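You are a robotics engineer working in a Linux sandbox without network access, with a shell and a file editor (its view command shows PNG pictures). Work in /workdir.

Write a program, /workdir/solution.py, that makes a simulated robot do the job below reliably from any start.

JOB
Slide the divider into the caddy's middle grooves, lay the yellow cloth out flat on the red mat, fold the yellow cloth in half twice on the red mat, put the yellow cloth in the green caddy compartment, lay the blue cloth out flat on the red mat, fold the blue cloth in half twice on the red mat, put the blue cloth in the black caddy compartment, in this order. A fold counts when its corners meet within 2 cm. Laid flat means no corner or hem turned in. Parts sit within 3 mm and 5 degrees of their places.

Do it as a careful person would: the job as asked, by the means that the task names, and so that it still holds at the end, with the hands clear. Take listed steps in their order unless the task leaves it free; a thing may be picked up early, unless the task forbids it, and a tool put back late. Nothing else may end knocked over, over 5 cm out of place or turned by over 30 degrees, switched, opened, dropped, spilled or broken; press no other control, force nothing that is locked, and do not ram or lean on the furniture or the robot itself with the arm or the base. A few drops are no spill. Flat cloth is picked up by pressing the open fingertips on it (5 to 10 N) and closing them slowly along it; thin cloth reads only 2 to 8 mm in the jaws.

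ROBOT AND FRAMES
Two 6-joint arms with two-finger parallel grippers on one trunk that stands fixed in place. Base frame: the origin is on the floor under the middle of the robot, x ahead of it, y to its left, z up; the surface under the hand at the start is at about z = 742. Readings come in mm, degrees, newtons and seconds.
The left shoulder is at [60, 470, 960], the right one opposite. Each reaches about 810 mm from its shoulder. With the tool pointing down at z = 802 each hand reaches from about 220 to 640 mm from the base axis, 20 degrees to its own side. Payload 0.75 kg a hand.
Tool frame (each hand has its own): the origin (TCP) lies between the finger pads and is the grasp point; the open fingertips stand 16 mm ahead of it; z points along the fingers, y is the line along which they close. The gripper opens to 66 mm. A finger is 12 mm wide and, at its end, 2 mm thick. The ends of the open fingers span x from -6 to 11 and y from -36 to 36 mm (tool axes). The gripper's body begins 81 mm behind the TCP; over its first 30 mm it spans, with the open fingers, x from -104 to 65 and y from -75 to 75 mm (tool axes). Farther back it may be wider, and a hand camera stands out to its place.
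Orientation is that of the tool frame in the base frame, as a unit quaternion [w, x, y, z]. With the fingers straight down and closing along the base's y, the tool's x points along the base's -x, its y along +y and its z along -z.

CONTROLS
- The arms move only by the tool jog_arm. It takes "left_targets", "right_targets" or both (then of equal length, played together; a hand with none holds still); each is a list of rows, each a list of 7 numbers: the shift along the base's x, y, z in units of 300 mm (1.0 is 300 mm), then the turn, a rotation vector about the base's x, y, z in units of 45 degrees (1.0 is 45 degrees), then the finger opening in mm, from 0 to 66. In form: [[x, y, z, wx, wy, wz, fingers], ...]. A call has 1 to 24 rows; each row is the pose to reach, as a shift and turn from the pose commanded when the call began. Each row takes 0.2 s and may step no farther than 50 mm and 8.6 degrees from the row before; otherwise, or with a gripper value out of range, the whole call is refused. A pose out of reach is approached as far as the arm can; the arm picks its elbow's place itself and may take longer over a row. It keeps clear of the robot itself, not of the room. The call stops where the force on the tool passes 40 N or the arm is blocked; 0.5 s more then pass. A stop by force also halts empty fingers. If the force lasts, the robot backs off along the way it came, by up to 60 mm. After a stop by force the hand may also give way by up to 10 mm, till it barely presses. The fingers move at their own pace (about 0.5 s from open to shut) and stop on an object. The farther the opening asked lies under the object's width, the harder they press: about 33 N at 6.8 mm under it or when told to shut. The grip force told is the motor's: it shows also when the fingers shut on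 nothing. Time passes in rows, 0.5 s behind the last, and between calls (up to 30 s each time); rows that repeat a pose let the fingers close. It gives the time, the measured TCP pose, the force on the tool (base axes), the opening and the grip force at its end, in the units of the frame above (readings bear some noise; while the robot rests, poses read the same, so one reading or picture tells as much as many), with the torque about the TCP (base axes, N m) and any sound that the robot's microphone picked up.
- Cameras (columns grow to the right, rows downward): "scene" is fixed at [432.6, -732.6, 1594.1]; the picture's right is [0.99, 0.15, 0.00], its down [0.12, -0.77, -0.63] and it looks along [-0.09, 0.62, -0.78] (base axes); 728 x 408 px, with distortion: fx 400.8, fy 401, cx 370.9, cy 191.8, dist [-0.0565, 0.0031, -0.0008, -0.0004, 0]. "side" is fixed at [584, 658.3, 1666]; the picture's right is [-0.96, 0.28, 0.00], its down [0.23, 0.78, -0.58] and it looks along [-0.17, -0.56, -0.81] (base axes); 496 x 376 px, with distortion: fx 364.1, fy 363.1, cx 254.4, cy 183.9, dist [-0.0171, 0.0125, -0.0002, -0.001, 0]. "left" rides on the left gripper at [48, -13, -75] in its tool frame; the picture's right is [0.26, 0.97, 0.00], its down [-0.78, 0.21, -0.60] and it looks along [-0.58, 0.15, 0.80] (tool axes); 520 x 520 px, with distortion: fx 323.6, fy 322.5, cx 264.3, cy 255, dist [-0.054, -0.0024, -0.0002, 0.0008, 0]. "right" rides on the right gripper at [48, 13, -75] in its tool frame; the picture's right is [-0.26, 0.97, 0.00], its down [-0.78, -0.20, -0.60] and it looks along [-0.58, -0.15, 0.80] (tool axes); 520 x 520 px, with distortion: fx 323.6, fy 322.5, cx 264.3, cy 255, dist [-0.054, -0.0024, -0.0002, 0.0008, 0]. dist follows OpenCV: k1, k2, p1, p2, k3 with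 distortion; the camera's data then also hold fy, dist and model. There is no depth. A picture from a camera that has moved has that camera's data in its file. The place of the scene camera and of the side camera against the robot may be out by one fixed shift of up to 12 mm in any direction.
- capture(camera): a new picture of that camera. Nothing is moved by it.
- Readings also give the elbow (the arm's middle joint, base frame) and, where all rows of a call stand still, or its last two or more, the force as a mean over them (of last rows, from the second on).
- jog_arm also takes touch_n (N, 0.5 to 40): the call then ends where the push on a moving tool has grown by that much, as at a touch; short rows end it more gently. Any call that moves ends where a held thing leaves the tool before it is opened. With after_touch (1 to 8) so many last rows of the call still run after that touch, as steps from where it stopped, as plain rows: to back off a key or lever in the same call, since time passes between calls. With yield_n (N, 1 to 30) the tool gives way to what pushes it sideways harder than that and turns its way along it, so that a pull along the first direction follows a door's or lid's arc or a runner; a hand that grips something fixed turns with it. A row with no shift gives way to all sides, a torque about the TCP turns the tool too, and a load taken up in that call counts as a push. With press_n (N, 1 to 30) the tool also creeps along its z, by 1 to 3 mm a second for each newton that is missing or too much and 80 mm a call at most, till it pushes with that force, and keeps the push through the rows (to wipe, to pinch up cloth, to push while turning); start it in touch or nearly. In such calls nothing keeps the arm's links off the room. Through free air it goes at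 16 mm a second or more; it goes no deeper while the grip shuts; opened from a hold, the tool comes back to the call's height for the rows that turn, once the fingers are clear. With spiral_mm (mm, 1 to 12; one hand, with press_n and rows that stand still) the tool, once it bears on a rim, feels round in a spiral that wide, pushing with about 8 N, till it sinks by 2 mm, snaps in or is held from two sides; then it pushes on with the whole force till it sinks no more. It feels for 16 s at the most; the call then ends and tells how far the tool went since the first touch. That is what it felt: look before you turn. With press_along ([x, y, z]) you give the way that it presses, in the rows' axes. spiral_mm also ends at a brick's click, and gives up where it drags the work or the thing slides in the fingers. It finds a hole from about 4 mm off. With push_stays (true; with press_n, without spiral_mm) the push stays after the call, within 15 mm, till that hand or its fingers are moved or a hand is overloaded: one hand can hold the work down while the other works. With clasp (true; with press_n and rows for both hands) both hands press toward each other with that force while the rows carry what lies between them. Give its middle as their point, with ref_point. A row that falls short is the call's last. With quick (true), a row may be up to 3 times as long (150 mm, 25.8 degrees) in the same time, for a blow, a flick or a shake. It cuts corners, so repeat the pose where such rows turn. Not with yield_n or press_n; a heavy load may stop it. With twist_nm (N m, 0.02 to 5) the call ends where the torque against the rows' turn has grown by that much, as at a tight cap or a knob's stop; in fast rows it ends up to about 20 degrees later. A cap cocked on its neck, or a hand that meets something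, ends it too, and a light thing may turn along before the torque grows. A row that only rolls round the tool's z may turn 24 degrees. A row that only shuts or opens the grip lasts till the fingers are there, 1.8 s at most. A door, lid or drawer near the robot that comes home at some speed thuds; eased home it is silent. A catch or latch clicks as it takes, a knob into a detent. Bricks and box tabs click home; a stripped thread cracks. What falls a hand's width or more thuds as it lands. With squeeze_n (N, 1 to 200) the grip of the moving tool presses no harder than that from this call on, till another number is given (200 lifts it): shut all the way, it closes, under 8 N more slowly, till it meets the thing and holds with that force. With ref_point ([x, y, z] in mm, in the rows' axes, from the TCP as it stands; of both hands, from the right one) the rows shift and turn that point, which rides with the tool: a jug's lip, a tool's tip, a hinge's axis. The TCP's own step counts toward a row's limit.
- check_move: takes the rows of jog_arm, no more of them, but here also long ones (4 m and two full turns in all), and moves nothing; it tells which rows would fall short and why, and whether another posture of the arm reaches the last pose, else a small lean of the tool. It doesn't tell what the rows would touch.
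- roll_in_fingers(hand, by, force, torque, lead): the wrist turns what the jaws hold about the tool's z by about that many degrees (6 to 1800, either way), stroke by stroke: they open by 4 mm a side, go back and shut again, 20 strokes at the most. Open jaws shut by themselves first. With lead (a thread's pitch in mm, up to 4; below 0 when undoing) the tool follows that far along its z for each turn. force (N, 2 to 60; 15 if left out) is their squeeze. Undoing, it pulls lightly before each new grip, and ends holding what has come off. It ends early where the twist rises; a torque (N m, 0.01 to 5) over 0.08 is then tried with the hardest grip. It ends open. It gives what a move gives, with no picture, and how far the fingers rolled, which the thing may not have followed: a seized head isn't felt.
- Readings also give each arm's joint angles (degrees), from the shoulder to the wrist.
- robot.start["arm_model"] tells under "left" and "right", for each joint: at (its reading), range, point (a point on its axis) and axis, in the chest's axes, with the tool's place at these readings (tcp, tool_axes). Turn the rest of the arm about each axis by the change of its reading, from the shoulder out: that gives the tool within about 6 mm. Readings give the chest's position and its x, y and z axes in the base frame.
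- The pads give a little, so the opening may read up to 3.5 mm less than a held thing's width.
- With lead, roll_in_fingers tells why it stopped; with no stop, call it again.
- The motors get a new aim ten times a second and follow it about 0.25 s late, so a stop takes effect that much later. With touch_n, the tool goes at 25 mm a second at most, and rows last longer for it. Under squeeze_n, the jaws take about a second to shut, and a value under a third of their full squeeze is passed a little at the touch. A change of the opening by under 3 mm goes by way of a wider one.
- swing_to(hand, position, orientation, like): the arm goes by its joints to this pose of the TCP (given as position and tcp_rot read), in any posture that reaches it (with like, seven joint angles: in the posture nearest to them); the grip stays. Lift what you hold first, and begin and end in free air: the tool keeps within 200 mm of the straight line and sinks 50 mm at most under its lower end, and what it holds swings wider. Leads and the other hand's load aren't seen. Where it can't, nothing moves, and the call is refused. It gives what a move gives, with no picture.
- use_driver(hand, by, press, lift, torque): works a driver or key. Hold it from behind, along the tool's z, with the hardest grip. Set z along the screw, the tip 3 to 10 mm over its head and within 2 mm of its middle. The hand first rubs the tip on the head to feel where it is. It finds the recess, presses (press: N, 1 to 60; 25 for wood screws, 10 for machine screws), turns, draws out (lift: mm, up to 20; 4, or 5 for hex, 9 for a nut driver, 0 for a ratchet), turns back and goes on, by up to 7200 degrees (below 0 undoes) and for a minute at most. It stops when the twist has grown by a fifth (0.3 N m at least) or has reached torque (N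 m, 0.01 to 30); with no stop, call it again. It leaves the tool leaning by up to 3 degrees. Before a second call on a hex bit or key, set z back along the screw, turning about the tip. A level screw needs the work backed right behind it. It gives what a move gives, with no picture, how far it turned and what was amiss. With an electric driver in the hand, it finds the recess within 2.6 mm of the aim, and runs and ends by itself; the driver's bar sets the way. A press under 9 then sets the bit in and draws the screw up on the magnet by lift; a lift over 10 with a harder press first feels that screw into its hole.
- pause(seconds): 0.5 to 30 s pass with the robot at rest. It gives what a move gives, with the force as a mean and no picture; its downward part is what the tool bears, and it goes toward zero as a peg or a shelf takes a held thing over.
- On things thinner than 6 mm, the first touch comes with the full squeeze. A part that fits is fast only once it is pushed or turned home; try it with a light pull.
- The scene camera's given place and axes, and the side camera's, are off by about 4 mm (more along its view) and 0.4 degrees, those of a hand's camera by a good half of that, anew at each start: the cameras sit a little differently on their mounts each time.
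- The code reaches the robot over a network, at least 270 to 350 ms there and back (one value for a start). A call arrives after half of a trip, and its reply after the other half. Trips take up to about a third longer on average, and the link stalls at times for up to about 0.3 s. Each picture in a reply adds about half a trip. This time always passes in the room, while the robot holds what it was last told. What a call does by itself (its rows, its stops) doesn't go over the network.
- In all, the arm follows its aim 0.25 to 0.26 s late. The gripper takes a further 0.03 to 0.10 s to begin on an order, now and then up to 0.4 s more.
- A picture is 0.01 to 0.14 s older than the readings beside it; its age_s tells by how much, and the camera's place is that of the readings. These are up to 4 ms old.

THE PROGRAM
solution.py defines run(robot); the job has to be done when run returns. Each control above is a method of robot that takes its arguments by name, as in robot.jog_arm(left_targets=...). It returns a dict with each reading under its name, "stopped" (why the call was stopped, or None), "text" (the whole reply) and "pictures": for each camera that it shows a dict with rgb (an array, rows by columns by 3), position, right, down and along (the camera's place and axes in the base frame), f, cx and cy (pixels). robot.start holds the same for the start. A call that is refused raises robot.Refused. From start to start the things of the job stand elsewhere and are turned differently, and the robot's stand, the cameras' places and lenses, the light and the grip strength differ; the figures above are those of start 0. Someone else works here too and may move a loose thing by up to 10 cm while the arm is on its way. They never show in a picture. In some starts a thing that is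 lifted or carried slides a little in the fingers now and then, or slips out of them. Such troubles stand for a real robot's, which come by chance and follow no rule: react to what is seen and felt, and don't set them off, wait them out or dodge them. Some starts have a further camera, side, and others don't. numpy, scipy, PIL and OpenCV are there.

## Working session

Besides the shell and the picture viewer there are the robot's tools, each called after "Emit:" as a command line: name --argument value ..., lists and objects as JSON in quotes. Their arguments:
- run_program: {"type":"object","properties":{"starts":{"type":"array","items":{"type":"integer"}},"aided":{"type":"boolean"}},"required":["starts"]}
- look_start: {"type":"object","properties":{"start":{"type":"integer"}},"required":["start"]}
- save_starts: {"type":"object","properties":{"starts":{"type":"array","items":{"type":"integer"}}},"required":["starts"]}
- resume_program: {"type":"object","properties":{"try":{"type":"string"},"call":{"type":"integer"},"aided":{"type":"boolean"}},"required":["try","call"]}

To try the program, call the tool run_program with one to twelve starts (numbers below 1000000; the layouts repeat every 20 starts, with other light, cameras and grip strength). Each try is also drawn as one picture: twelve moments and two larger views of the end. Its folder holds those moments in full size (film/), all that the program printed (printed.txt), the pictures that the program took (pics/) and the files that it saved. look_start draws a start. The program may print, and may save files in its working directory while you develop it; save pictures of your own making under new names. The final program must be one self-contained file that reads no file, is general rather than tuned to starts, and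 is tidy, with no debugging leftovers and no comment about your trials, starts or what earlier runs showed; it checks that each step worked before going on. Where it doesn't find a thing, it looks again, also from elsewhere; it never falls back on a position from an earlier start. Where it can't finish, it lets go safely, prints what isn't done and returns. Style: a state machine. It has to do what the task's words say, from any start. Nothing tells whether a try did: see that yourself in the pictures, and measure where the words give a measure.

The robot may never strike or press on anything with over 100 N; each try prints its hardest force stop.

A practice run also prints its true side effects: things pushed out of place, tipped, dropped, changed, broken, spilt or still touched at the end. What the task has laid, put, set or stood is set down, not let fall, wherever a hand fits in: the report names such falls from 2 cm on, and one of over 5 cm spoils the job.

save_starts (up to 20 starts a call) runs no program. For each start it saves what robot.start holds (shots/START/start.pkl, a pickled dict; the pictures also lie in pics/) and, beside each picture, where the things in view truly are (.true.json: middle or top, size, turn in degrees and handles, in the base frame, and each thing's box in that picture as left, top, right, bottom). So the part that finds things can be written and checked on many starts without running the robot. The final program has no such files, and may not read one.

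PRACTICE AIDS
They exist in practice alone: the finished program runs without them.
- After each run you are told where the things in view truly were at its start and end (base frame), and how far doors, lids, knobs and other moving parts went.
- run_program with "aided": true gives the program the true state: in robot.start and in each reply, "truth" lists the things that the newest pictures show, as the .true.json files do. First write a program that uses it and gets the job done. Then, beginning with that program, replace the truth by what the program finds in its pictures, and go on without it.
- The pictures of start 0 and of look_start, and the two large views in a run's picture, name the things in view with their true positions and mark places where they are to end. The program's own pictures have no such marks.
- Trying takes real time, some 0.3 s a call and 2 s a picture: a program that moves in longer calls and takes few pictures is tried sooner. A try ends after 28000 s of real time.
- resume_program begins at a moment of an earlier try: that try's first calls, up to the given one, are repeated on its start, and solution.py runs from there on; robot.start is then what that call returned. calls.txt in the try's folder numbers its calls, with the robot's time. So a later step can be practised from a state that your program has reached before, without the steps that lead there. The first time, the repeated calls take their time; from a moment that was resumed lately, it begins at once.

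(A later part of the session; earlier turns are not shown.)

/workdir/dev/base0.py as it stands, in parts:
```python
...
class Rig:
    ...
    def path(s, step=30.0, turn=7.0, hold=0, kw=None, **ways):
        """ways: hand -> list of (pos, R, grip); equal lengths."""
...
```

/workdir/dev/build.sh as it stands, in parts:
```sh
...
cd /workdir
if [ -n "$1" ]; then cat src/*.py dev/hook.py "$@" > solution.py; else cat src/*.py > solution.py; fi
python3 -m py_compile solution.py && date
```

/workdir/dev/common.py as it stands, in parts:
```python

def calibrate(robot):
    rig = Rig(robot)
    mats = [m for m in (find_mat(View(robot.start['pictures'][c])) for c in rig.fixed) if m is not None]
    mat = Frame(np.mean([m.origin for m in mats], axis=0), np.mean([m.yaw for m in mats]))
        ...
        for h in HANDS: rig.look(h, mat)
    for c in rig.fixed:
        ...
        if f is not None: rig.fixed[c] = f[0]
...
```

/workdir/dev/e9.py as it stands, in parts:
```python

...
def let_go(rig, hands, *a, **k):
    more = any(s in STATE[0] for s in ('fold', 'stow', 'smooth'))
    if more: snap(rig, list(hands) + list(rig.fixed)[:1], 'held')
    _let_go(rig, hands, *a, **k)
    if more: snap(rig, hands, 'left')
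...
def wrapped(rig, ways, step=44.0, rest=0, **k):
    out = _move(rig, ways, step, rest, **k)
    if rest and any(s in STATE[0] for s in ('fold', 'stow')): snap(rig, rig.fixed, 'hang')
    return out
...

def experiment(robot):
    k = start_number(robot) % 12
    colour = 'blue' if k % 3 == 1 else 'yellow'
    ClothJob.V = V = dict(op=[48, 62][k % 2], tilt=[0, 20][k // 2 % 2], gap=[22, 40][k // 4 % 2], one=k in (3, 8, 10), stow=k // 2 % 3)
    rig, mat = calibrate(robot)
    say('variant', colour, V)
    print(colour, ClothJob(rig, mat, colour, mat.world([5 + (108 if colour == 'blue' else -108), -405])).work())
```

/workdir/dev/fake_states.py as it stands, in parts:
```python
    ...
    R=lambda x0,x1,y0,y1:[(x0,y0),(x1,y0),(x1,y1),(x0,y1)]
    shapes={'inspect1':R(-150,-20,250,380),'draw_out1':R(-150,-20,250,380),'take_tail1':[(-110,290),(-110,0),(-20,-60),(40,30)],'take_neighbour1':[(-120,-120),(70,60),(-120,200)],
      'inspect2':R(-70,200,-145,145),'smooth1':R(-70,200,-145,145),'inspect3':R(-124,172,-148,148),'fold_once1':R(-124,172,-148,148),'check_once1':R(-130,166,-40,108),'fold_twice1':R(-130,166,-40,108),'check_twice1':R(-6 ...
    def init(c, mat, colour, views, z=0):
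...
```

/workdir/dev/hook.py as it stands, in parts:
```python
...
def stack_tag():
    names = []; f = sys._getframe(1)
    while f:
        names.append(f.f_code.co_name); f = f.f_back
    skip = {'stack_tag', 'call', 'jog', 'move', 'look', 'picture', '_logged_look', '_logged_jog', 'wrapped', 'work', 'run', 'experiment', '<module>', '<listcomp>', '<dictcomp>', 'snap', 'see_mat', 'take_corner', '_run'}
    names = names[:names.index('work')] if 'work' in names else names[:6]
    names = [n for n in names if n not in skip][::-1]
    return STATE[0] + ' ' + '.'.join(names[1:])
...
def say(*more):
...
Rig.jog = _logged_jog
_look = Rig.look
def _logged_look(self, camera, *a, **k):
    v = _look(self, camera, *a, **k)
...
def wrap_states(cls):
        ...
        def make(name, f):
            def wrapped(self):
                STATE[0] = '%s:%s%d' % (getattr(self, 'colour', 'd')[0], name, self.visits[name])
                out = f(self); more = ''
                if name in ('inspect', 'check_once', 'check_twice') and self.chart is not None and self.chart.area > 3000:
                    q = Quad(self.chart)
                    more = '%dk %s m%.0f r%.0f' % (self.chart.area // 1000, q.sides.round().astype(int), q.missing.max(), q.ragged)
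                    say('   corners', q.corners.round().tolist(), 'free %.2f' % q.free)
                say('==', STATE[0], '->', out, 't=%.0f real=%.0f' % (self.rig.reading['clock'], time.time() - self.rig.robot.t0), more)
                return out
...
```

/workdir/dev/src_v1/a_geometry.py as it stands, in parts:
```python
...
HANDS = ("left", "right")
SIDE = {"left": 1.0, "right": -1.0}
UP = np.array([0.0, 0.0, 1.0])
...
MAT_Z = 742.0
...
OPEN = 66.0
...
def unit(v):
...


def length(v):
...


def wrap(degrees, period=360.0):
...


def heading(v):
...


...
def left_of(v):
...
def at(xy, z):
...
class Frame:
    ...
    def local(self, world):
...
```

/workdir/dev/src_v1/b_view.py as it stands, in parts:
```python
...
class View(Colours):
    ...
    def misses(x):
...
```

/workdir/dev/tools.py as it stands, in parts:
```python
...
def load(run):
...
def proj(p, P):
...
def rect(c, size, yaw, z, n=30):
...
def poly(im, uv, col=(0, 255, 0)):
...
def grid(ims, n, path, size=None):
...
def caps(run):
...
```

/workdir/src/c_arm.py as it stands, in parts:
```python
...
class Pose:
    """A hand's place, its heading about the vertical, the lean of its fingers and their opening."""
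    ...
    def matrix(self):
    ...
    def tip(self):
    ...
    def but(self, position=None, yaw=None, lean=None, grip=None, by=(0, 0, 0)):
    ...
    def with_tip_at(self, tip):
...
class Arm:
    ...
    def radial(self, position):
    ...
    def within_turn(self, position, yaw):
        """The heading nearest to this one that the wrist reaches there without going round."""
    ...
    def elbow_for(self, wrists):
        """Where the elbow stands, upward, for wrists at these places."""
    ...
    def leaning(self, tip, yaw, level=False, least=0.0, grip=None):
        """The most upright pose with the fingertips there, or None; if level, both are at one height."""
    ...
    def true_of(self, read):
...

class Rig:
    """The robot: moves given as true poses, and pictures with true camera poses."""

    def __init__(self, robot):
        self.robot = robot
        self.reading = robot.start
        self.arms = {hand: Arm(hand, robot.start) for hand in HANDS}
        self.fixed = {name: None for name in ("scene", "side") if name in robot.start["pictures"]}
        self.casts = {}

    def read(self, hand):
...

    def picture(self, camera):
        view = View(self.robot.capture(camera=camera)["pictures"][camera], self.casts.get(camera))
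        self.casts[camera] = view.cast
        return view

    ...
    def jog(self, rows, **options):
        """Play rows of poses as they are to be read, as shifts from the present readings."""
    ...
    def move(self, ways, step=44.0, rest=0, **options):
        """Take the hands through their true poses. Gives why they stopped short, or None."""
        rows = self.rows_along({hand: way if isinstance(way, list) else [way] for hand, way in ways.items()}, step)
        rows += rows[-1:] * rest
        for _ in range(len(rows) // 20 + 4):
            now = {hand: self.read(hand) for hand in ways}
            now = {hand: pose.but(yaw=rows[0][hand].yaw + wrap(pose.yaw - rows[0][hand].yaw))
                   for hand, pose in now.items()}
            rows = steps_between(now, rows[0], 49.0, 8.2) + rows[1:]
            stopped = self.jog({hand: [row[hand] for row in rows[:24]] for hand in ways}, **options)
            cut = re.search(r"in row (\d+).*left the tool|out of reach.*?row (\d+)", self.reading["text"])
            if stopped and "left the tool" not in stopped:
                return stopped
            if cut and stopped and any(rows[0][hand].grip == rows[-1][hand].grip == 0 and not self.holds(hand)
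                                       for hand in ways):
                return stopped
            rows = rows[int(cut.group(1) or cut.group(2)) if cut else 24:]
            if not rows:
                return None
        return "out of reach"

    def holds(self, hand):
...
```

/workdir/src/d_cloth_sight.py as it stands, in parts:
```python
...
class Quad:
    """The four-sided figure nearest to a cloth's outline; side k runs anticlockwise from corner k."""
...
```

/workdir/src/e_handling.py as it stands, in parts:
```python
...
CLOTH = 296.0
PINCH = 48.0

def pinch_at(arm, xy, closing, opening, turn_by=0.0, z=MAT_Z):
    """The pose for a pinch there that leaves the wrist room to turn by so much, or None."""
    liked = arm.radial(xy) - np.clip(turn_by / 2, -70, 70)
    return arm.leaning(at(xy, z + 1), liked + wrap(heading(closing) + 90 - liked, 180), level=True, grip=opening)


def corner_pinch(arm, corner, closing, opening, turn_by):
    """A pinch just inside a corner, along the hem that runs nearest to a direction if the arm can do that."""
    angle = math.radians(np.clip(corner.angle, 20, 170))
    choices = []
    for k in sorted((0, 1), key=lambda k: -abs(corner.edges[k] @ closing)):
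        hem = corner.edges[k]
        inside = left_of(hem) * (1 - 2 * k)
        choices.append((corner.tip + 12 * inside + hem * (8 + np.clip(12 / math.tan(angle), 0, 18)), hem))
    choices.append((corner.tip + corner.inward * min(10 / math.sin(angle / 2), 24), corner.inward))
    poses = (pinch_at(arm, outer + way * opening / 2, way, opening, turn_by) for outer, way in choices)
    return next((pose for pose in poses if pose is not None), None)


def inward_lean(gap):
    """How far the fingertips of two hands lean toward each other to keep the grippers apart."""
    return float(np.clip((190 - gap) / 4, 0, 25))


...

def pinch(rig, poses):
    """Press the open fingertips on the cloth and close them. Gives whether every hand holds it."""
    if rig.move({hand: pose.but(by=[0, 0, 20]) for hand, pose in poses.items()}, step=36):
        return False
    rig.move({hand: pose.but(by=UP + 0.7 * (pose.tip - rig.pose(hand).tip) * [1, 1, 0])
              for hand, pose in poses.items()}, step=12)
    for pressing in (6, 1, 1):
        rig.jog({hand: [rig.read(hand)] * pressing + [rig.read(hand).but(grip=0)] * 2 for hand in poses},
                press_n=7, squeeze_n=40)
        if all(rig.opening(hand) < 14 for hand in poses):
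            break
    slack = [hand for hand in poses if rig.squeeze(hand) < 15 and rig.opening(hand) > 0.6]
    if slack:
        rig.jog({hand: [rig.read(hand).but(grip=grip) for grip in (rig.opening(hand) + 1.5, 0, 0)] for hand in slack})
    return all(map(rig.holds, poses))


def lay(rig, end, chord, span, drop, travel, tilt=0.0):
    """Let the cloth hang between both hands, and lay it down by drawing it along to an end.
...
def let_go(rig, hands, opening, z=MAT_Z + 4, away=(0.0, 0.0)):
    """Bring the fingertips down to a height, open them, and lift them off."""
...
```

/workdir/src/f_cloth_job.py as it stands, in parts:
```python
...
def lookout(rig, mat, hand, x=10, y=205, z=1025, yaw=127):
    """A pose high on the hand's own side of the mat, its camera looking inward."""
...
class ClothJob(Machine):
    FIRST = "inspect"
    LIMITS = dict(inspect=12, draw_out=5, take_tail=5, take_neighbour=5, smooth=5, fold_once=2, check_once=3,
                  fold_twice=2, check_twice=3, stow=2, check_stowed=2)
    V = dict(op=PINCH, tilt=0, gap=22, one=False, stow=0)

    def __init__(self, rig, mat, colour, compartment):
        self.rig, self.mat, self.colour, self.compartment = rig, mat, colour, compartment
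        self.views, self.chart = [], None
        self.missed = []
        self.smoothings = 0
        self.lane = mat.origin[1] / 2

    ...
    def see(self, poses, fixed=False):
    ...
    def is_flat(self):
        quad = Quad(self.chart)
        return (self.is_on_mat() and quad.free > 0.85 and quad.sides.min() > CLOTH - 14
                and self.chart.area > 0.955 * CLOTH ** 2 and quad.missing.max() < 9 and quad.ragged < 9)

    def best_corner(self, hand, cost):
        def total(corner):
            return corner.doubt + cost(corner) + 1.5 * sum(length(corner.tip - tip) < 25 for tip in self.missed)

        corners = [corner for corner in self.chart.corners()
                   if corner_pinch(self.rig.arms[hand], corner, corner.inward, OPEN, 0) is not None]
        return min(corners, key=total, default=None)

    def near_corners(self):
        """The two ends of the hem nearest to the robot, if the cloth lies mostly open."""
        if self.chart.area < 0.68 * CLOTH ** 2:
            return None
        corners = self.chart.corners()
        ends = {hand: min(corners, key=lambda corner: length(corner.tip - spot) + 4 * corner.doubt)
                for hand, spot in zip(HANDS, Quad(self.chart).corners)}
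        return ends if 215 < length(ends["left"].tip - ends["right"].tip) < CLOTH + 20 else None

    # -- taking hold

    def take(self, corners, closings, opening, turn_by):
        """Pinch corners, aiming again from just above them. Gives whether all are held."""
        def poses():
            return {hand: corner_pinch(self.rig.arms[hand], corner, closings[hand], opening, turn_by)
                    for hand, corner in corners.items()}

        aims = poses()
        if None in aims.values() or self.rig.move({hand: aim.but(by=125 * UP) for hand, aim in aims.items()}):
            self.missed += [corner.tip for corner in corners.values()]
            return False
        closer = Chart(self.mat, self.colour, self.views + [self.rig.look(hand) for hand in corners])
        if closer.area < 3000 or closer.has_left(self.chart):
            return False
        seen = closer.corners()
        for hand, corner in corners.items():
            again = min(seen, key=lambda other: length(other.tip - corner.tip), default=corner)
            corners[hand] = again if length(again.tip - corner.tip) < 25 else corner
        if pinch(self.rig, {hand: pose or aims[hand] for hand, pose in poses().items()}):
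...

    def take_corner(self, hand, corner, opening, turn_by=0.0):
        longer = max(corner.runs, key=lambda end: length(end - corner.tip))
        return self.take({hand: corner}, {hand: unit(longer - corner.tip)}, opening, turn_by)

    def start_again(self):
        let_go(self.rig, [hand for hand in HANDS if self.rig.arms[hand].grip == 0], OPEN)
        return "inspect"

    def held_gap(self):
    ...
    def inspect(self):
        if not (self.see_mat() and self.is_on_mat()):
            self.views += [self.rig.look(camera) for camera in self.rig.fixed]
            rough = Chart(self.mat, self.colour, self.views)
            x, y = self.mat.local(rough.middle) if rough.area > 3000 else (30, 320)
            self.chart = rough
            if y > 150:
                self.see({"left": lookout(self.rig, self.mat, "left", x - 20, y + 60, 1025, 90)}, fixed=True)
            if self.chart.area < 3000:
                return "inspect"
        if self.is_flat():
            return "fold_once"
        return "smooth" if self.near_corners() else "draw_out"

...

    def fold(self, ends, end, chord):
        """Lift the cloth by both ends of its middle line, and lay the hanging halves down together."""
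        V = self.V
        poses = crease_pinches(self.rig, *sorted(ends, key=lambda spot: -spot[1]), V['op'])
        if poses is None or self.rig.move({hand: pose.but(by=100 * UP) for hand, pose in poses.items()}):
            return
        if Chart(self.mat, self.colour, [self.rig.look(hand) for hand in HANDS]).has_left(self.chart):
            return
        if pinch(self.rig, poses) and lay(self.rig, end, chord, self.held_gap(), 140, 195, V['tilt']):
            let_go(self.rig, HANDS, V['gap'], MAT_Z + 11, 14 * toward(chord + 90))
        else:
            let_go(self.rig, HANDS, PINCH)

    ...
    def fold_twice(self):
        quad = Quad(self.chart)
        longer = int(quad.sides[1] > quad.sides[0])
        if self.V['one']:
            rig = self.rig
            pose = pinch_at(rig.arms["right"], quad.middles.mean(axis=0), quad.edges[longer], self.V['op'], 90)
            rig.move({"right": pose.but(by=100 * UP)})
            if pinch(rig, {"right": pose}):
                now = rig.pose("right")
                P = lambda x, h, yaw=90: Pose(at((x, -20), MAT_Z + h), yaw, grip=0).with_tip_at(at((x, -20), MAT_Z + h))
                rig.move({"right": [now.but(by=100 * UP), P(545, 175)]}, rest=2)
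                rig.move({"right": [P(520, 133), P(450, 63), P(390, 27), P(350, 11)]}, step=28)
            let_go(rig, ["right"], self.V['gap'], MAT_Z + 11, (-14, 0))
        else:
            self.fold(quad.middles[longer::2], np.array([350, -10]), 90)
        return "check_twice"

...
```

```bash
cd /workdir; python3 - <<'EOF'
s=open('src/e_handling.py').read()
a=s.index("def corner_pinch"); b=s.index("def inward_lean")
s=s[:a]+'''def corner_pinch(arm, corner, closing, opening, turn_by):
    """A pinch just inside a corner, along a hem or the diagonal, as near to a direction as the arm can do it."""
    angle = math.radians(np.clip(corner.angle, 20, 170))
    choices = [(corner.tip + corner.inward * min(11 / math.sin(angle / 2), 24), corner.inward)]
    for k, hem in enumerate(corner.edges):
        inside = left_of(hem) * (1 - 2 * k)
        choices.append((corner.tip + 12 * inside + hem * (8 + np.clip(12 / math.tan(angle), 0, 18)), hem))
    poses = (pinch_at(arm, outer + way * opening / 2, way, opening, turn_by)
             for outer, way in sorted(choices, key=lambda choice: -abs(choice[1] @ closing)))
    return next((pose for pose in poses if pose is not None), None)


'''+s[b:]
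s=s.replace('''def pinch(rig, poses):
    """Press the open fingertips on the cloth and close them. Gives whether every hand holds it."""
    if rig.move({hand: pose.but(by=[0, 0, 20]) for hand, pose in poses.items()}, step=36):
        return False
    rig.move({hand: pose.but(by=UP + 0.7 * (pose.tip - rig.pose(hand).tip) * [1, 1, 0])
              for hand, pose in poses.items()}, step=12)
''','''def touch_down(rig, poses):
    """Set the fingertips on the cloth, making up for the arm's lag on the last stretch."""
    if rig.move({hand: pose.but(by=20 * UP) for hand, pose in poses.items()}, step=36):
        return False
    rig.move({hand: pose.but(by=UP + 0.7 * (pose.tip - rig.pose(hand).tip) * [1, 1, 0])
              for hand, pose in poses.items()}, step=12)
    return True


def sweep(rig, spots, shifts, opening=3.0, force=5):
    """Press the fingertips on the cloth and slide it over the mat."""
    poses = {}
    for hand, spot in spots.items():
        outermost = max((spot, spot + shifts[hand]), key=lambda xy: length(xy - rig.arms[hand].shoulder[:2]))
        pose = rig.arms[hand].leaning(at(outermost, MAT_Z + 1), -SIDE[hand] * 60, level=opening > 5, grip=opening)
        poses[hand] = pose.with_tip_at(at(spot, MAT_Z + 1))
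    if rig.move({hand: pose.but(by=70 * UP) for hand, pose in poses.items()}) or not touch_down(rig, poses):
        return
    count = math.ceil(max(map(length, shifts.values())) / 9)
    shares = np.r_[np.zeros(3), np.arange(1, count + 1) / count]
    rig.jog({hand: [rig.read(hand).but(by=at(shifts[hand] * share, 0)) for share in shares] for hand in poses},
            press_n=force, press_along=[0, 0, -1])
    rig.move({hand: rig.pose(hand).but(by=70 * UP) for hand in poses})


def pinch(rig, poses):
    """Press the open fingertips on the cloth and close them. Gives whether every hand holds it."""
    if not touch_down(rig, poses):
        return False
''')
open('src/e_handling.py','w').write(s)

s=open('src/f_cloth_job.py').read()
a=s.index("        if self.is_flat():"); b=s.index("    def fold(self")
s=s[:a]+'''        quad = Quad(self.chart)
        last, self.last = self.last, None
        if self.is_flat() or (last == "pull" and self.chart.area > 79000):
            return "fold_once"
        if self.near_corners() is None or self.turns >= 2 and last != "turn":
            return "take_any"
        square = quad.sides[::2].min() > CLOTH - 20 and quad.ragged < 16
        if last == "smooth" and square:
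            return "unroll"
        if last == "unroll" and square:
            return "pull"
        return "smooth" if last in ("open", "turn") and self.near_hem_is_clean() else "turn"

    def near_hem_is_clean(self):
        left, right = self.near_corners().values()
        return length(left.tip - right.tip) > CLOTH - 24 and max(left.doubt, right.doubt) < 2.6

    def take_any(self):
        """Take the corner that looks most like a single layer."""
        self.holder = "left" if self.mat.local(self.chart.middle)[1] > 30 else "right"
        corner = self.best_corner(self.holder, lambda c: -min(length(end - c.tip) for end in c.runs) / 80)
        if corner is None:
            return "inspect"
        self.turns = 0
        taken = self.take_along_hem(self.holder, corner, OPEN, wrap(-70 * SIDE[self.holder] - heading(corner.inward)))
        return "draw_out" if taken else "inspect"

    def draw_out(self):
        """Drag the cloth out from the one hand that holds it, so that a corner trails behind."""
        rig, hand, (x, y) = self.rig, self.holder, self.mat.origin
        arm, now = rig.arms[hand], rig.pose(hand)
        start, end = np.array({"left": [(470, -110), (290, y + 280)], "right": [(530, 130), (288, y / 2 - 190)]}[hand])
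        here = now.tip[:2]
        stations = [(here, 950), ((here + start) / 2, 1150), (start, 1150)]
        stations += [(start + share * (end - start), z) for share, z in ((0.12, 1090), (0.45, 920), (0.72, 800), (1, 765))]
        twist = np.clip(now.yaw - arm.radial(here), -150, 150)
        way = [Pose(at(xy, z), arm.radial(xy) + twist, grip=0) for xy, z in stations]
        rig.move({OTHER[hand]: lookout(rig, self.mat, OTHER[hand], -60, 400, 1040, 90)})
        return "take_tail" if not rig.move({hand: way}, step=40) and rig.holds(hand) else self.start_again()

    def take_tail(self):
        """Take the trailing corner too and lay the cloth down between both hands; the first then lets go."""
        hand, anchor = OTHER[self.holder], self.rig.pose(self.holder).tip[:2]
        place = (0, 60, 1010, 90) if hand == "right" else (40, 160, 1010, 105)
        if not self.see({hand: lookout(self.rig, self.mat, hand, *place)}, fixed=True):
            return self.start_again()
        corner = self.best_corner(hand, lambda c: -length(c.tip - anchor) / 25)
        if corner is None or length(corner.tip - anchor) < 200 or len(self.missed) > 2:
            return self.start_again()
        diagonal = self.V['diag'] and min(length(end - corner.tip) for end in corner.runs) > 55
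        if not (self.take({hand: corner}, {hand: corner.inward}, PINCH + 4, 0) if diagonal
                else self.take_along_hem(hand, corner, PINCH)):
            return "take_tail"
        if not lay(self.rig, np.array([282, self.mat.origin[1] + 20]), 90, self.held_gap(), 250, 330):
            return self.start_again()
        let_go(self.rig, [self.holder], OPEN)
        self.holder = hand
        return "take_neighbour"

    def take_neighbour(self):
        """Take the trailing tip, which is a corner next to the held one, and lay the cloth open."""
        hand, anchor = OTHER[self.holder], self.rig.pose(self.holder).tip[:2]
        if not self.see({hand: lookout(self.rig, self.mat, hand, 30, 130, 1010, 110)}, fixed=True):
            return self.start_again()

        def outer_hem(corner):
            return max(corner.runs, key=lambda end: unit(end - corner.tip) @ unit(corner.tip - anchor)) - corner.tip

        def cost(corner):
            fits = corner.tip[0] - anchor[0] > 150 and 200 < length(corner.tip - anchor) < CLOTH + 10
            return (length(outer_hem(corner)) < 90) * 0.7 + (not fits) * 9 - (corner.tip[0] - anchor[0] - 200) / 100

        corner = self.best_corner(hand, cost)
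        if corner is None or corner.doubt + cost(corner) > 2.7 or len(self.missed) > 2:
            self.missed = []
            return "draw_out"
        turn_by = wrap(90 - heading(SIDE[hand] * (corner.tip - anchor)))
        if not (self.take({hand: corner}, {hand: unit(outer_hem(corner))}, PINCH, turn_by)
                if length(outer_hem(corner)) >= 90 else self.take_along_hem(hand, corner, PINCH, turn_by)):
            return "take_neighbour"
        span = np.clip(self.held_gap(), CLOTH - 2 * PINCH + 20, CLOTH - 24)
        lay(self.rig, np.array([595, self.lane]), 90, span, 275, -315)
        self.last = "open"
        return self.start_again()

    def lay_by_near_hem(self, end, travel):
        corners = self.near_corners()
        hem = corners["left"].tip - corners["right"].tip
        closings = {hand: corner.inward if self.V['bisect'] else left_of(unit(hem)) for hand, corner in corners.items()}
        if not self.take(corners, closings, PINCH, wrap(90 - heading(hem))):
            return False
        laid = lay(self.rig, np.array([end, self.lane]), 90, self.held_gap(), 262, travel)
        let_go(self.rig, HANDS, PINCH + 12)
        return laid

    def turn(self):
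        """Lay the cloth end for end, so that the hem that hung free comes to lie near."""
        self.turns += 1
        self.last = "turn" if self.lay_by_near_hem(595, -315) else None
        return "inspect"

    def smooth(self):
        """Lift the cloth by its near hem and draw it flat; that hem ends tucked under."""
        self.last = "smooth" if self.lay_by_near_hem(282, 350) else "open"
        return "inspect"

    def slide_by_side(self, side, distance):
        """Slide the cloth by two of its corners, outward over the side between them."""
        quad = Quad(self.chart)
        along = unit(quad.edges[side])
        outward = -left_of(along)
        ends = [(quad.corners[side] + 25 * (along - outward), distance * outward - 4 * along),
                (quad.corners[(side + 1) % 4] - 25 * (along + outward), distance * outward + 4 * along)]
        ends.sort(key=lambda end: -end[0][1])
        sweep(self.rig, *({hand: end[k] for hand, end in zip(HANDS, ends)} for k in (0, 1)), *self.V['sweep'])

    def unroll(self):
        """Slide the cloth away from its tucked hem, which clings to the mat and rolls out."""
        self.slide_by_side(2, 2 * (CLOTH - Quad(self.chart).sides[1::2].min()) + 16)
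        self.last = "unroll"
        return "inspect"

    def pull(self):
        self.slide_by_side(0, 35)
        self.last = "pull"
        return "inspect"

'''+s[b:]
a=s.index("    def take_corner"); b=s.index("    def start_again")
s=s[:a]+s[a:b].replace("take_corner","take_along_hem")+s[b:]
s=s.replace('''        self.smoothings = 0
        self.lane''','''        self.holder, self.last, self.turns = None, None, 0
        self.lane''')
s=s.replace("inspect=12, draw_out=5, take_tail=5, take_neighbour=5, smooth=5,","inspect=20, take_any=5, draw_out=6, take_tail=8, take_neighbour=8, turn=4, smooth=4, unroll=3, pull=3,\n                 ")
open('src/f_cloth_job.py','w').write(s)
s=open('src/a_geometry.py').read()
s=s.replace('UP = np','OTHER = {"left": "right", "right": "left"}\nUP = np')
open('src/a_geometry.py','w').write(s)
s=open('dev/hook.py').read()
s=s.replace("'take_corner'","'take_along_hem', 'lay_by_near_hem', 'slide_by_side'")
s=s.replace("                out = f(self); more = ''","                if self.rig.reading['clock'] > globals().get('CLOCK', 1e9): return 'done'\n                out = f(self); more = ''")
open('dev/hook.py','w').write(s)
s=open('dev/e9.py').read()
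s=s.replace("stow=k // 2 % 3)","stow=k // 2 % 3, diag=k % 4 < 3, bisect=k % 4 == 1, sweep=[(3.0, 5), (30.0, 5), (3.0, 3)][k // 2 % 3])\n    global CLOCK; CLOCK = 340")
s=s.replace("('fold', 'stow', 'smooth')","('fold', 'stow')")
open('dev/e9.py','w').write(s)
s=open('dev/fake_states.py').read()
s=s.replace("'draw_out1':","'take_any1':").replace("'inspect3':R(-124,172,-148,148)","'inspect3':R(-124,140,-148,148),'inspect4':R(-100,176,-148,148),'inspect5':R(-124,172,-148,148)").replace("(-120,-120),(70,60),(-120,200)","(-120,-160),(90,40),(-120,240)")
open('dev/fake_states.py','w').write(s)
EOF
bash dev/build.sh dev/common.py dev/e9.py; G="==|Error|sweep" python3 dev/fake_states.py 2 | cut -c1-220;  python3 dev/fake_states.py 1 | cut -c1-220 | tail -3
```

```text
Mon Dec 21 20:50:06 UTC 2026
variant yellow {'op': 48, 'tilt': 20, 'gap': 22, 'one': False, 'stow': 1, 'diag': True, 'bisect': False, 'sweep': (30.0, 5)}
== y:inspect1 -> take_any t=16 real=3 17k [131 131 131 131] m1 r1
== y:take_any1 -> draw_out t=28 real=3 
== y:draw_out1 -> take_tail t=42 real=3 
== y:take_tail1 -> take_neighbour t=64 real=4 
== y:take_neighbour1 -> inspect t=87 real=4 
== y:inspect2 -> smooth t=91 real=5 78k [291 271 291 271] m1 r1
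== y:smooth1 -> inspect t=109 real=5 
== y:inspect3 -> unroll t=111 real=6 78k [297 265 297 265] m1 r1
#77 y:unroll1 sweep t=113.6 n10   | l tip[514.7 124.4 813. ] aim[514.7 124.4 813. ] yaw-60 lean[  8. -14.] F[-0.  0. -1.] o30.0 g30 | r tip[ 515.6 -122.6  813. ] aim[ 515.6 -122.6  813. ] yaw60 lean[ 7. 13.] F[ 0.  0. -1
#78 y:unroll1 sweep.touch_down t=114.8 n2   | l tip[514.7 124.4 763. ] aim[514.7 124.4 763. ] yaw-60 lean[  8. -14.] F[-0.  0. -1.] o30.0 g30 | r tip[ 515.6 -122.6  763. ] aim[ 515.6 -122.6  763. ] yaw60 lean[ 7. 13.] F[
#79 y:unroll1 sweep.touch_down t=116.1 n2   | l tip[514.7 124.4 744. ] aim[514.7 124.4 744. ] yaw-60 lean[  8. -14.] F[-0.  0. -1.] o30.0 g30 | r tip[ 515.6 -122.6  744. ] aim[ 515.6 -122.6  744. ] yaw60 lean[ 7. 13.] F[
#80 y:unroll1 sweep t=119.3 n12   | l tip[592.5 127.6 743.6] aim[592.5 127.6 743.6] yaw-60 lean[  8. -14.] F[-0.  0. -1.] o30.0 g30 | r tip[ 593.6 -126.6  744. ] aim[ 593.6 -126.6  744. ] yaw60 lean[ 8. 13.] F[ 0.  0. -1
#81 y:unroll1 sweep t=120.6 n2   | l tip[592.5 127.5 813.6] aim[592.5 127.5 813.6] yaw-60 lean[  8. -14.] F[-0.  0. -1.] o30.0 g30 | r tip[ 593.6 -126.6  814. ] aim[ 593.6 -126.6  814. ] yaw60 lean[ 8. 13.] F[ 0.  0. -1.
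== y:unroll1 -> inspect t=121 real=6 
== y:inspect4 -> pull t=123 real=6 82k [297 277 297 277] m1 r1
#85 y:pull1 sweep t=126.2 n10   | l tip[323.6 123.7 813. ] aim[323.6 123.7 813. ] yaw-60 lean[0. 0.] F[-0.  0. -1.] o30.0 g30 | r tip[ 324.6 -123.3  813. ] aim[ 324.6 -123.3  813. ] yaw60 lean[-0.  0.] F[ 0.  0. -1.] o30
#86 y:pull1 sweep.touch_down t=127.5 n2   | l tip[323.6 123.7 763. ] aim[323.6 123.7 763. ] yaw-60 lean[0. 0.] F[-0.  0. -1.] o30.0 g30 | r tip[ 324.6 -123.3  763. ] aim[ 324.6 -123.3  763. ] yaw60 lean[-0.  0.] F[ 0.  0
#87 y:pull1 sweep.touch_down t=128.8 n2   | l tip[323.7 123.7 744. ] aim[323.7 123.7 744. ] yaw-60 lean[0. 0.] F[-0.  0. -1.] o30.0 g30 | r tip[ 324.6 -123.3  744. ] aim[ 324.6 -123.3  744. ] yaw60 lean[-0.  0.] F[ 0.  0
#88 y:pull1 sweep t=131.0 n7   | l tip[288.8 128.1 744.1] aim[288.8 128.1 744.1] yaw-60 lean[0. 0.] F[-0.  0. -1.] o30.0 g30 | r tip[ 289.6 -127.3  744. ] aim[ 289.6 -127.3  744. ] yaw60 lean[-0.  0.] F[ 0.  0. -1.] o30.
#89 y:pull1 sweep t=132.2 n2   | l tip[288.7 128.1 814.1] aim[288.7 128.1 814.1] yaw-60 lean[0. 0.] F[-0.  0. -1.] o30.0 g30 | r tip[ 289.6 -127.2  814. ] aim[ 289.6 -127.2  814. ] yaw60 lean[-0.  0.] F[ 0.  0. -1.] o30.
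== y:pull1 -> inspect t=132 real=6 
== y:inspect5 -> fold_once t=135 real=7 88k [297 297 297 297] m1 r1
== y:fold_once1 -> check_once t=154 real=8 
== y:check_once1 -> fold_twice t=158 real=8 44k [149 297 149 297] m1 r1
== y:fold_twice1 -> check_twice t=180 real=9 
== y:check_twice1 -> stow t=187 real=9 22k [149 149 149 149] m1 r1
== y:stow1 -> check_stowed t=205 real=10 
== y:check_stowed1 -> done t=208 real=10 
yellow True

== b:check_stowed1 -> done t=211 real=9 
blue True
```

```bash
cd /workdir; grep -hE "stopped|REACH" runs/010_start*/trace.txt | sed -E 's/^#[0-9]+ //; s/t=[0-9.]+ n[0-9]+//; s/row [0-9]+//; s/\|.*//; s/[0-9]+ / /' | sort | uniq -c | sort -rn | head -24; grep -E "draw_out[2-5]" runs/010_start11/trace.txt | cut -c1-250 | head -24; grep -E "force on" runs/010_start{0,5}/trace.txt | cut -c1-300
```

```text
      4 y:inspect see   REACH 
      3 y:draw_out   stopped in  (left hand): the force on the tool passed its limit at 40 N (t  
      1 y:take_neighbour take.pinch  stopped in  (left hand): the force on the tool passed its limit at 45 N (th  
      1 y:draw_out start_again.let_go.let_go  stopped in  (left hand): the force on the tool passed its limit at 40 N (t  
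      1 y:draw_out   stopped in  (left hand): the force on the tool passed its limit at 40 N (th  
#63 y:draw_out2 take t=126.4 n9   | l tip[ 370.1 -107.1  872.1] aim[ 376.  -112.7  866.7] yaw-76 lean[  7. -19.] F[-7. 11. -0.] o65.3 g0
#65 y:draw_out2 take.pinch t=129.7 n4   | l tip[ 376.4 -112.5  769.1] aim[ 375.9 -112.3  761.8] yaw-73 lean[  7. -21.] F[ 0. -1.  3.] o65.3 g0
#66 y:draw_out2 take.pinch t=131.2 n3   | l tip[ 376.1 -113.5  747.1] aim[ 375.  -112.7  742.8] yaw-73 lean[  6. -21.] F[-7. 12.  9.] o65.3 g0
#67 y:draw_out2 take.pinch t=138.4 n8   | l tip[ 377.8 -118.6  747.4] aim[ 376.1 -113.5  747.1] yaw-73 lean[  7. -22.] F[-6.  7. 10.] o3.0 g6
#68 y:draw_out2 take.pinch t=139.9 n3   | l tip[ 377.9 -118.5  747.4] aim[ 377.8 -118.6  747.4] yaw-73 lean[  7. -22.] F[-6.  8.  9.] o2.2 g28
#69 y:draw_out2  t=144.9 n24 stopped in row 21 (left hand): the force on the tool passed its limit at 40 N (t  | l tip[ 452.6 -115.1 1046.7] aim[ 463.4 -112.6 1137.8] yaw-189 lean[ 28. -41.] F[ 5. -7.  2.] o2.2 g28
#70 y:draw_out2 start_again.let_go.let_go t=149.1 n14   | l tip[429.8 -80.6 800.4] aim[436.4 -85.7 804.7] yaw-190 lean[ 28. -40.] F[ 6. -6. -4.] o66.0 g0
== y:draw_out2 -> inspect t=149 real=596 
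#76 y:draw_out3 take t=159.9 n15   | l tip[434.3 -74.3 862.9] aim[434.9 -80.8 867. ] yaw-27 lean[ 23. -10.] F[-7. 12. -0.] o66.0 g0
#78 y:draw_out3 take.pinch t=163.2 n3   | l tip[434.  -80.3 766.4] aim[434.4 -78.2 762. ] yaw-37 lean[ 18. -15.] F[ 0. -3.  1.] o66.0 g0
#79 y:draw_out3 take.pinch t=164.4 n2   | l tip[432.8 -78.8 749. ] aim[433.9 -77.2 743. ] yaw-38 lean[ 18. -15.] F[-5.  7.  7.] o66.0 g0
#80 y:draw_out3 take.pinch t=171.7 n8   | l tip[442.2 -76.2 747.3] aim[432.8 -78.8 749. ] yaw-38 lean[ 19. -14.] F[-6. 11. 10.] o3.9 g7
#81 y:draw_out3 take.pinch t=173.4 n3   | l tip[442.1 -77.4 747.2] aim[442.2 -76.2 747.3] yaw-38 lean[ 19. -15.] F[ 2. -1.  9.] o2.4 g28
#82 y:draw_out3  t=176.5 n24 stopped in row 11 (left hand): the force on the tool passed its limit at 40 N (t  | l tip[456.9 -90.1 986.5] aim[ 480.8  -85.5 1112.9] yaw-62 lean[ 22. -31.] F[-6.  8. -3.] o2.4 g28
#83 y:draw_out3 start_again.let_go.let_go t=180.4 n12   | l tip[437.6 -63.6 802.5] aim[442.2 -66.9 810.7] yaw-62 lean[ 22. -30.] F[ 6. -7. -4.] o65.4 g0
== y:draw_out3 -> inspect t=180 real=739 
#89 y:draw_out4 take t=191.2 n12   | l tip[497.8 -61.3 864.2] aim[501.7 -69.1 866.7] yaw-57 lean[ 19. -26.] F[-8.  9.  1.] o65.4 g0
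#91 y:draw_out4 take.pinch t=194.4 n3   | l tip[486.9 -64.3 768.9] aim[485.8 -64.  762. ] yaw-47 lean[ 21. -21.] F[-4.  4.  2.] o65.4 g0
#92 y:draw_out4 take.pinch t=195.9 n3   | l tip[487.6 -66.5 750.6] aim[484.3 -64.3 743. ] yaw-46 lean[ 21. -21.] F[-8. 10.  7.] o65.1 g0
#93 y:draw_out4 take.pinch t=203.2 n8   | l tip[484.4 -77.9 749. ] aim[487.6 -66.5 750.6] yaw-47 lean[ 21. -22.] F[-8.  6. 10.] o7.9 g11
#94 y:draw_out4 take.pinch t=209.4 n3   | l tip[486.5 -76.9 749.1] aim[484.4 -77.9 749. ] yaw-47 lean[ 21. -23.] F[ 0. -3.  9.] o5.2 g7
#95 y:draw_out4  t=213.1 n24 stopped in row 14 (left hand): the force on the tool passed its limit at 40 N (t  | l tip[ 499.7  -91.6 1054.1] aim[ 481.1  -93.7 1119.3] yaw-6 lean[ 32. -41.] F[-6.  7. -3.] o4.9 g6
#96 y:draw_out4 start_again.let_go.let_go t=217.3 n14   | l tip[476.5 -57.  789.1] aim[481.2 -61.5 802.6] yaw-6 lean[ 32. -39.] F[ 5. -4. -6.] o66.0 g0
== y:draw_out4 -> inspect t=217 real=912 
runs/010_start0/trace.txt:#71 y:draw_out2  t=155.4 n24 stopped in row 4 (left hand): the force on the tool passed its limit at 40 N (th  | l tip[ 482.7 -116.  1088.1] aim[374.9 163.  831.9] yaw-210 lean[ 33. -45.] F[-5.  9. -4.] o2.6 g33
runs/010_start0/trace.txt:#72 y:draw_out2 start_again.let_go.let_go t=158.6 n15 stopped in row 11 (left hand): the force on the tool passed its limit at 40 N (t  | l tip[ 482.  -111.8  767.2] aim[460.7 -85.9 801. ] yaw-210 lean[ 34. -45.] F[ 1. -4. -0.] o41.3 g0
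runs/010_start5/trace.txt:#94 y:take_neighbour2 take.pinch t=203.0 n5 stopped in row 5 (left hand): the force on the tool passed its limit at 45 N (th  | l tip[407.7  -3.  785.3] aim[404.5  26.6 744. ] yaw-51 lean[ 2. -5.] F[ 3. -2.  2.] o47.8 g0
```

```bash
cd /workdir; python3 - <<'EOF'
import pickle
for k in (0,5,11):
    for n,kw,r in pickle.load(open('runs/010_start%d/log.pkl'%k,'rb')):
        if n!='cap' and r['stopped']: print(k,r['n'],r['stopped'][:230],[round(x) for x in r['right_position']],[round(x) for x in r['left_position']])
EOF
grep -E "take_neighbour2" runs/010_start5/trace.txt | cut -c1-250
```

```text
0 71 stopped in row 4 (left hand): the force on the tool passed its limit at 40 N (the readings are from after the stop) (hand on the other arm); the commanded pose is now the measured one [458, -145, 1089] [470, -93, 1090]
0 72 stopped in row 11 (left hand): the force on the tool passed its limit at 40 N (the readings are from after the stop); the commanded pose is now the measured one [457, -146, 1090] [467, -89, 771]
5 94 stopped in row 5 (left hand): the force on the tool passed its limit at 45 N (the readings are from after the stop) (hand on the other arm); the commanded pose is now the measured one [298, -122, 760] [428, 6, 802]
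11 69 stopped in row 21 (left hand): the force on the tool passed its limit at 40 N (the readings are from after the stop) (hand on the other arm); the commanded pose is now the measured one [458, -143, 1060] [461, -83, 1052]
11 82 stopped in row 11 (left hand): the force on the tool passed its limit at 40 N (the readings are from after the stop) (hand on the other arm); the commanded pose is now the measured one [454, -154, 1049] [467, -62, 998]
11 95 stopped in row 14 (left hand): the force on the tool passed its limit at 40 N (the readings are from after the stop) (hand on the other arm); the commanded pose is now the measured one [457, -155, 1045] [511, -59, 1061]
#87 y:take_neighbour2 see t=191.6 n8   | l tip[ 417.1  105.9 1013.5] aim[ 413.6  113.2 1009.9] yaw-110 lean[-1. -1.] F[-8.  7. -4.] o66.1 g0
#91 y:take_neighbour2 take t=197.3 n9   | l tip[401.2  14.8 872.2] aim[401.3  12.8 868. ] yaw-51 lean[ 2. -0.] F[ 2. -2.  2.] o47.8 g0
#93 y:take_neighbour2 take.pinch t=200.9 n4   | l tip[406.5   1.5 792.1] aim[405.3  16.3 763. ] yaw-51 lean[ 2. -3.] F[ 1. -2. 21.] o47.8 g0
#94 y:take_neighbour2 take.pinch t=203.0 n5 stopped in row 5 (left hand): the force on the tool passed its limit at 45 N (th  | l tip[407.7  -3.  785.3] aim[404.5  26.6 744. ] yaw-51 lean[ 2. -5.] F[ 3. -2.  2.] o47.8 g0
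#95 y:take_neighbour2 take.pinch t=205.7 n8   | l tip[410.6  -5.8 785.2] aim[407.7  -3.  785.3] yaw-51 lean[ 2. -6.] F[-7. 10.  8.] o0.0 g26
#96 y:take_neighbour2 take.let_go.let_go t=208.5 n7   | l tip[406.6   3.  789.9] aim[408.7  -1.  820.7] yaw-51 lean[ 1. -4.] F[ 2. -2. -4.] o48.2 g0
== y:take_neighbour2 -> take_neighbour t=208 real=880 
```

```bash
cd /workdir; python3 - <<'EOF'
s=open('src/c_arm.py').read()
s=s.replace('''class Rig:
''','''GRIPPER_MIDDLE = np.array([-17.0, 0.0, -130.0])
GRIPPER_HALF = np.array([87.0, 75.0, 68.0])
GRIPPER_POINTS = np.vstack([GRIPPER_MIDDLE + GRIPPER_HALF * np.mgrid[-1:1:7j, -1:1:7j, -1:1:3j].reshape(3, -1).T,
                            [[0, side * 40, z] for side in (-1, 0, 1) for z in (-30, 16)]])


class Rig:
''')
s=s.replace('''    def picture(self, camera):''','''    def clearance(self, poses):
        """The gap between the two grippers and forearms; a hand with no pose given stays as it is."""
        poses = {hand: poses.get(hand) or self.pose(hand) for hand in HANDS}
        matrices = {hand: pose.matrix for hand, pose in poses.items()}
        gaps = []
        for hand, pose in poses.items():
            arm, other = self.arms[hand], OTHER[hand]
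            wrist = pose.position - arm.wrist_to_tcp * matrices[hand][:, 2]
            for points, radius in ((pose.position + GRIPPER_POINTS @ matrices[hand].T, 0),
                                   (np.linspace(wrist, arm.elbow_for(wrist), 10), 45)):
                beyond = np.abs((points - poses[other].position) @ matrices[other] - GRIPPER_MIDDLE) - GRIPPER_HALF
                gaps.append(np.linalg.norm(np.maximum(beyond, 0), axis=1).min() - radius)
        return min(gaps)

    def park(self, hand):
        """Take a hand up and out to its own side."""
        now = self.pose(hand)
        parked = Pose([350, SIDE[hand] * 400, 1050], -SIDE[hand] * 45)
        return self.move({hand: [now.but(by=UP * max(0, 900 - now.position[2])), parked]})

    def picture(self, camera):''')
s=s.replace('''        rows += rows[-1:] * rest
''','''        gap = min(self.clearance({hand: self.arms[hand].true_of(pose) for hand, pose in row.items()}) for row in rows)
        idle = [hand for hand in HANDS if hand not in ways and self.arms[hand].grip > 0]
        if idle and gap < min(40, self.clearance({}) - 3):
            self.park(idle[0])
        elif gap < min(4, self.clearance({}) - 3):
            return "the other arm is in the way"
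        rows += rows[-1:] * rest
''')
open('src/c_arm.py','w').write(s)

s=open('src/e_handling.py').read()
a=s.index("def pinch_at"); b=s.index("def corner_pinch")
s=s[:a]+'''def pinch_at(rig, hand, xy, closing, opening, turn_by=0.0, z=MAT_Z):
    """The pose for a pinch there that leaves the wrist room to turn by so much, or None."""
    arm = rig.arms[hand]
    liked = arm.radial(xy) - np.clip(turn_by / 2, -70, 70)
    off = wrap(heading(closing) + 90 - liked, 180)
    for yaw in (liked + off, liked + off - math.copysign(180, off)):
        pose = arm.leaning(at(xy, z + 1), yaw, level=True, grip=opening)
        if pose and arm.within_turn(xy, yaw) == yaw and (
                not rig.holds(OTHER[hand]) or rig.clearance({hand: pose}) > 15):
            return pose
    return None


'''+s[b:]
s=s.replace("def corner_pinch(arm,","def corner_pinch(rig, hand,").replace("pinch_at(arm, outer","pinch_at(rig, hand, outer")
s=s.replace('''    rig.move({hand: pose.but(by=UP + 0.7 * (pose.tip - rig.pose(hand).tip) * [1, 1, 0])
              for hand, pose in poses.items()}, step=12)
    return True''','''    misses = {hand: (pose.tip - rig.pose(hand).tip) * [1, 1, 0] for hand, pose in poses.items()}
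    if max(map(length, misses.values())) > 14:
        return False
    return not rig.move({hand: pose.but(by=UP + 0.7 * misses[hand]) for hand, pose in poses.items()}, step=12)''')
open('src/e_handling.py','w').write(s)

s=open('src/f_cloth_job.py').read()
s=s.replace("corner_pinch(self.rig.arms[hand],","corner_pinch(self.rig, hand,").replace('pinch_at(rig.arms["right"],','pinch_at(rig, "right",')
s=s.replace("        rig.move({OTHER[hand]: lookout(rig, self.mat, OTHER[hand], -60, 400, 1040, 90)})\n","")
s=s.replace('''        if poses is None or self.rig.move({hand: pose.but(by=100 * UP) for hand, pose in poses.items()}):
            return
''','''        if poses is None:
            return
        apart = {hand: unit(pose.tip - poses[OTHER[hand]].tip) * 4 * length(pose.lean) for hand, pose in poses.items()}
        if self.rig.move({hand: [pose.but(by=150 * UP + apart[hand]), pose.but(by=100 * UP)]
                          for hand, pose in poses.items()}):
            return
''')
open('src/f_cloth_job.py','w').write(s)
s=open('dev/hook.py').read()
s=s.replace("_look = Rig.look\n","""_move0 = Rig.move
def _logged_move(rig, *a, **k):
    out = _move0(rig, *a, **k)
    if out: say('   MOVE', stack_tag(), out[:200])
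    return out
Rig.move = _logged_move
_look = Rig.look
""").replace("'_logged_jog',","'_logged_jog', '_logged_move',")
open('dev/hook.py','w').write(s)
EOF
bash dev/build.sh dev/common.py dev/e9.py; G="==|Error|park|MOVE" python3 dev/fake_states.py 2 | cut -c1-220;  python3 dev/fake_states.py 1 3| cut -c1-220 | grep -vE "^=="
python3 - <<'EOF'
import sys; sys.path.insert(0,'/workdir/dev')
from lib import *
st=pickle.load(open('/workdir/shots/5/start.pkl','rb'))
class R: start=st
rig=Rig(R); print(rig.arms['left'].wrist_to_tcp, rig.arms['left'].upper, rig.arms['left'].fore)
import time
for k in (0,5,11):
    L=load('/workdir/runs/010_start%d'%k); mins=[]
    for n,kw,r in L:
        if n!='cap':
            rig.reading=r; t=time.time(); c=rig.clearance({}); t=time.time()-t
            if c<40: mins.append((r['n'],round(c),bool(r['stopped'])))
    print(k,mins,t)
EOF
```

```text
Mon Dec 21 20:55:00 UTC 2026
== y:inspect1 -> take_any t=16 real=3 17k [131 131 131 131] m1 r1
== y:take_any1 -> draw_out t=28 real=3 
#33 y:draw_out1 park t=31.4 n13   | r tip[ 348.2 -401.8 1034. ] aim[ 348.2 -401.8 1034. ] yaw45 lean[-0. -0.] F[ 0.  0. -1.] o66.0 g30
== y:draw_out1 -> take_tail t=44 real=3 
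== y:take_tail1 -> take_neighbour t=66 real=4 
== y:take_neighbour1 -> inspect t=88 real=5 
== y:inspect2 -> smooth t=92 real=6 78k [291 271 291 271] m1 r1
== y:smooth1 -> inspect t=110 real=6 
== y:inspect3 -> unroll t=112 real=7 78k [297 265 297 265] m1 r1
== y:unroll1 -> inspect t=122 real=7 
== y:inspect4 -> pull t=125 real=7 82k [297 277 297 277] m1 r1
   MOVE y:pull1 sweep the other arm is in the way
== y:pull1 -> inspect t=125 real=7 
== y:inspect5 -> fold_once t=126 real=8 88k [297 297 297 297] m1 r1
   MOVE y:fold_once1 fold.lay the other arm is in the way
== y:fold_once1 -> check_once t=136 real=8 
== y:check_once1 -> fold_twice t=138 real=9 44k [149 297 149 297] m1 r1
== y:fold_twice1 -> check_twice t=159 real=10 
== y:check_twice1 -> stow t=166 real=11 22k [149 149 149 149] m1 r1
#130 y:stow1 park t=176.9 n13   | l tip[ 348.2  401.8 1034. ] aim[ 348.2  401.8 1034. ] yaw-45 lean[0. 0.] F[-0.  0. -1.] o66.0 g30
== y:stow1 -> check_stowed t=187 real=11 
== y:check_stowed1 -> done t=191 real=12 
yellow True

blue True

yellow True

199.7455130910329 305.84965260729 299.9457450940086
0 [(32, 0, False), (52, 8, False), (54, 2, False), (55, 2, False), (56, 4, False), (57, 3, False), (58, 0, False), (59, 30, False), (64, 25, False), (70, 0, False), (71, 0, True), (86, 0, False), (92, 25, False), (94, 25, False), (95, 25, False), (96, 24, False), (97, 24, False), (99, 22, False), (100, 28, False), (105, 14, False), (107, 7, False), (108, 10, False), (109, 11, False), (110, 11, False), (111, 0, False), (122, 0, False), (142, 0, False), (144, 0, False), (145, 0, False), (146, 0, False), (147, 0, False), (148, 0, False), (149, 0, False), (150, 24, False), (159, 0, False)] 0.003144502639770508
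5 [(32, 0, False), (39, 30, False), (41, 28, False), (42, 25, False), (43, 22, False), (45, 6, False), (46, 6, False), (51, 11, False), (53, 3, False), (54, 0, False), (55, 0, False), (56, 0, False), (57, 0, False), (58, 20, False), (65, 13, False), (66, 21, False), (72, 0, False), (79, 37, False), (81, 32, False), (82, 32, False), (83, 34, False), (85, 27, False), (86, 29, False), (91, 0, False), (93, 0, False), (94, 0, True), (95, 0, False), (96, 0, False), (120, 0, False), (127, 39, False), (129, 38, False), (146, 27, False), (157, 37, False), (211, 39, False), (212, 38, False), (213, 22, False), (232, 0, False), (252, 34, False), (254, 25, False), (255, 25, False), (256, 24, False), (257, 3, False), (271, 0, False), (283, 6, False), (284, 7, False)] 0.002488374710083008
11 [(32, 0, False), (63, 12, False), (69, 0, True), (76, 6, False), (82, 0, True), (89, 3, False), (95, 0, True), (100, 5, False)] 0.0031478404998779297
```

```bash
cd /workdir/dev; python3 - <<'EOF'
import sys; sys.path.insert(0,'/workdir/dev')
from lib import *
ims=[]
for k,pats in ((2,['take_neighbour1 see','take_tail1 see']),(3,['take_neighbour2 see']),(7,['take_neighbour1 see'])):
    run='/workdir/runs/010_start%d'%k
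    st=pickle.load(open('/workdir/shots/%d/start.pkl'%k,'rb'))
    class R: start=st
    rig=Rig(R); cp=pickle.load(open(run+'/cp_start.pkl','rb'))
    for h in HANDS: rig.arms[h].__dict__.update(cp['arms'][h])
    for c,p,r in caps(run):
        if any(t in r['tag'] for t in pats) and (c in HANDS or (c=='side' and len(ims)<4) ):
            rig.reading=r['reading']; im=p['rgb'][:,:,::-1].copy(); s=1 if c in HANDS else 3
            im=np.clip((im/255.)**0.55*255,0,255).astype(np.uint8)
            im=cv2.resize(im,None,fx=s,fy=s,interpolation=cv2.INTER_CUBIC)
            for h in HANDS:
                if h==c: continue
                P=rig.pose(h)
                for z in (-81,-111,-198):
                    pts=rect([-19.5,0],[169,150],0,z,6); poly(im,proj(p,P.position+pts@P.matrix.T)*s,(0,255,0) if z>-150 else (0,255,255))
            if s>1:
                u,v=proj(p,[[400,0,900]])[0]*s; im=cv2.getRectSubPix(im,(520,520),(float(u),float(v)))
            ims.append(im)
grid(ims[:6],3,'/workdir/pics/o.png',520)
EOF
```

```text
(no output)
```

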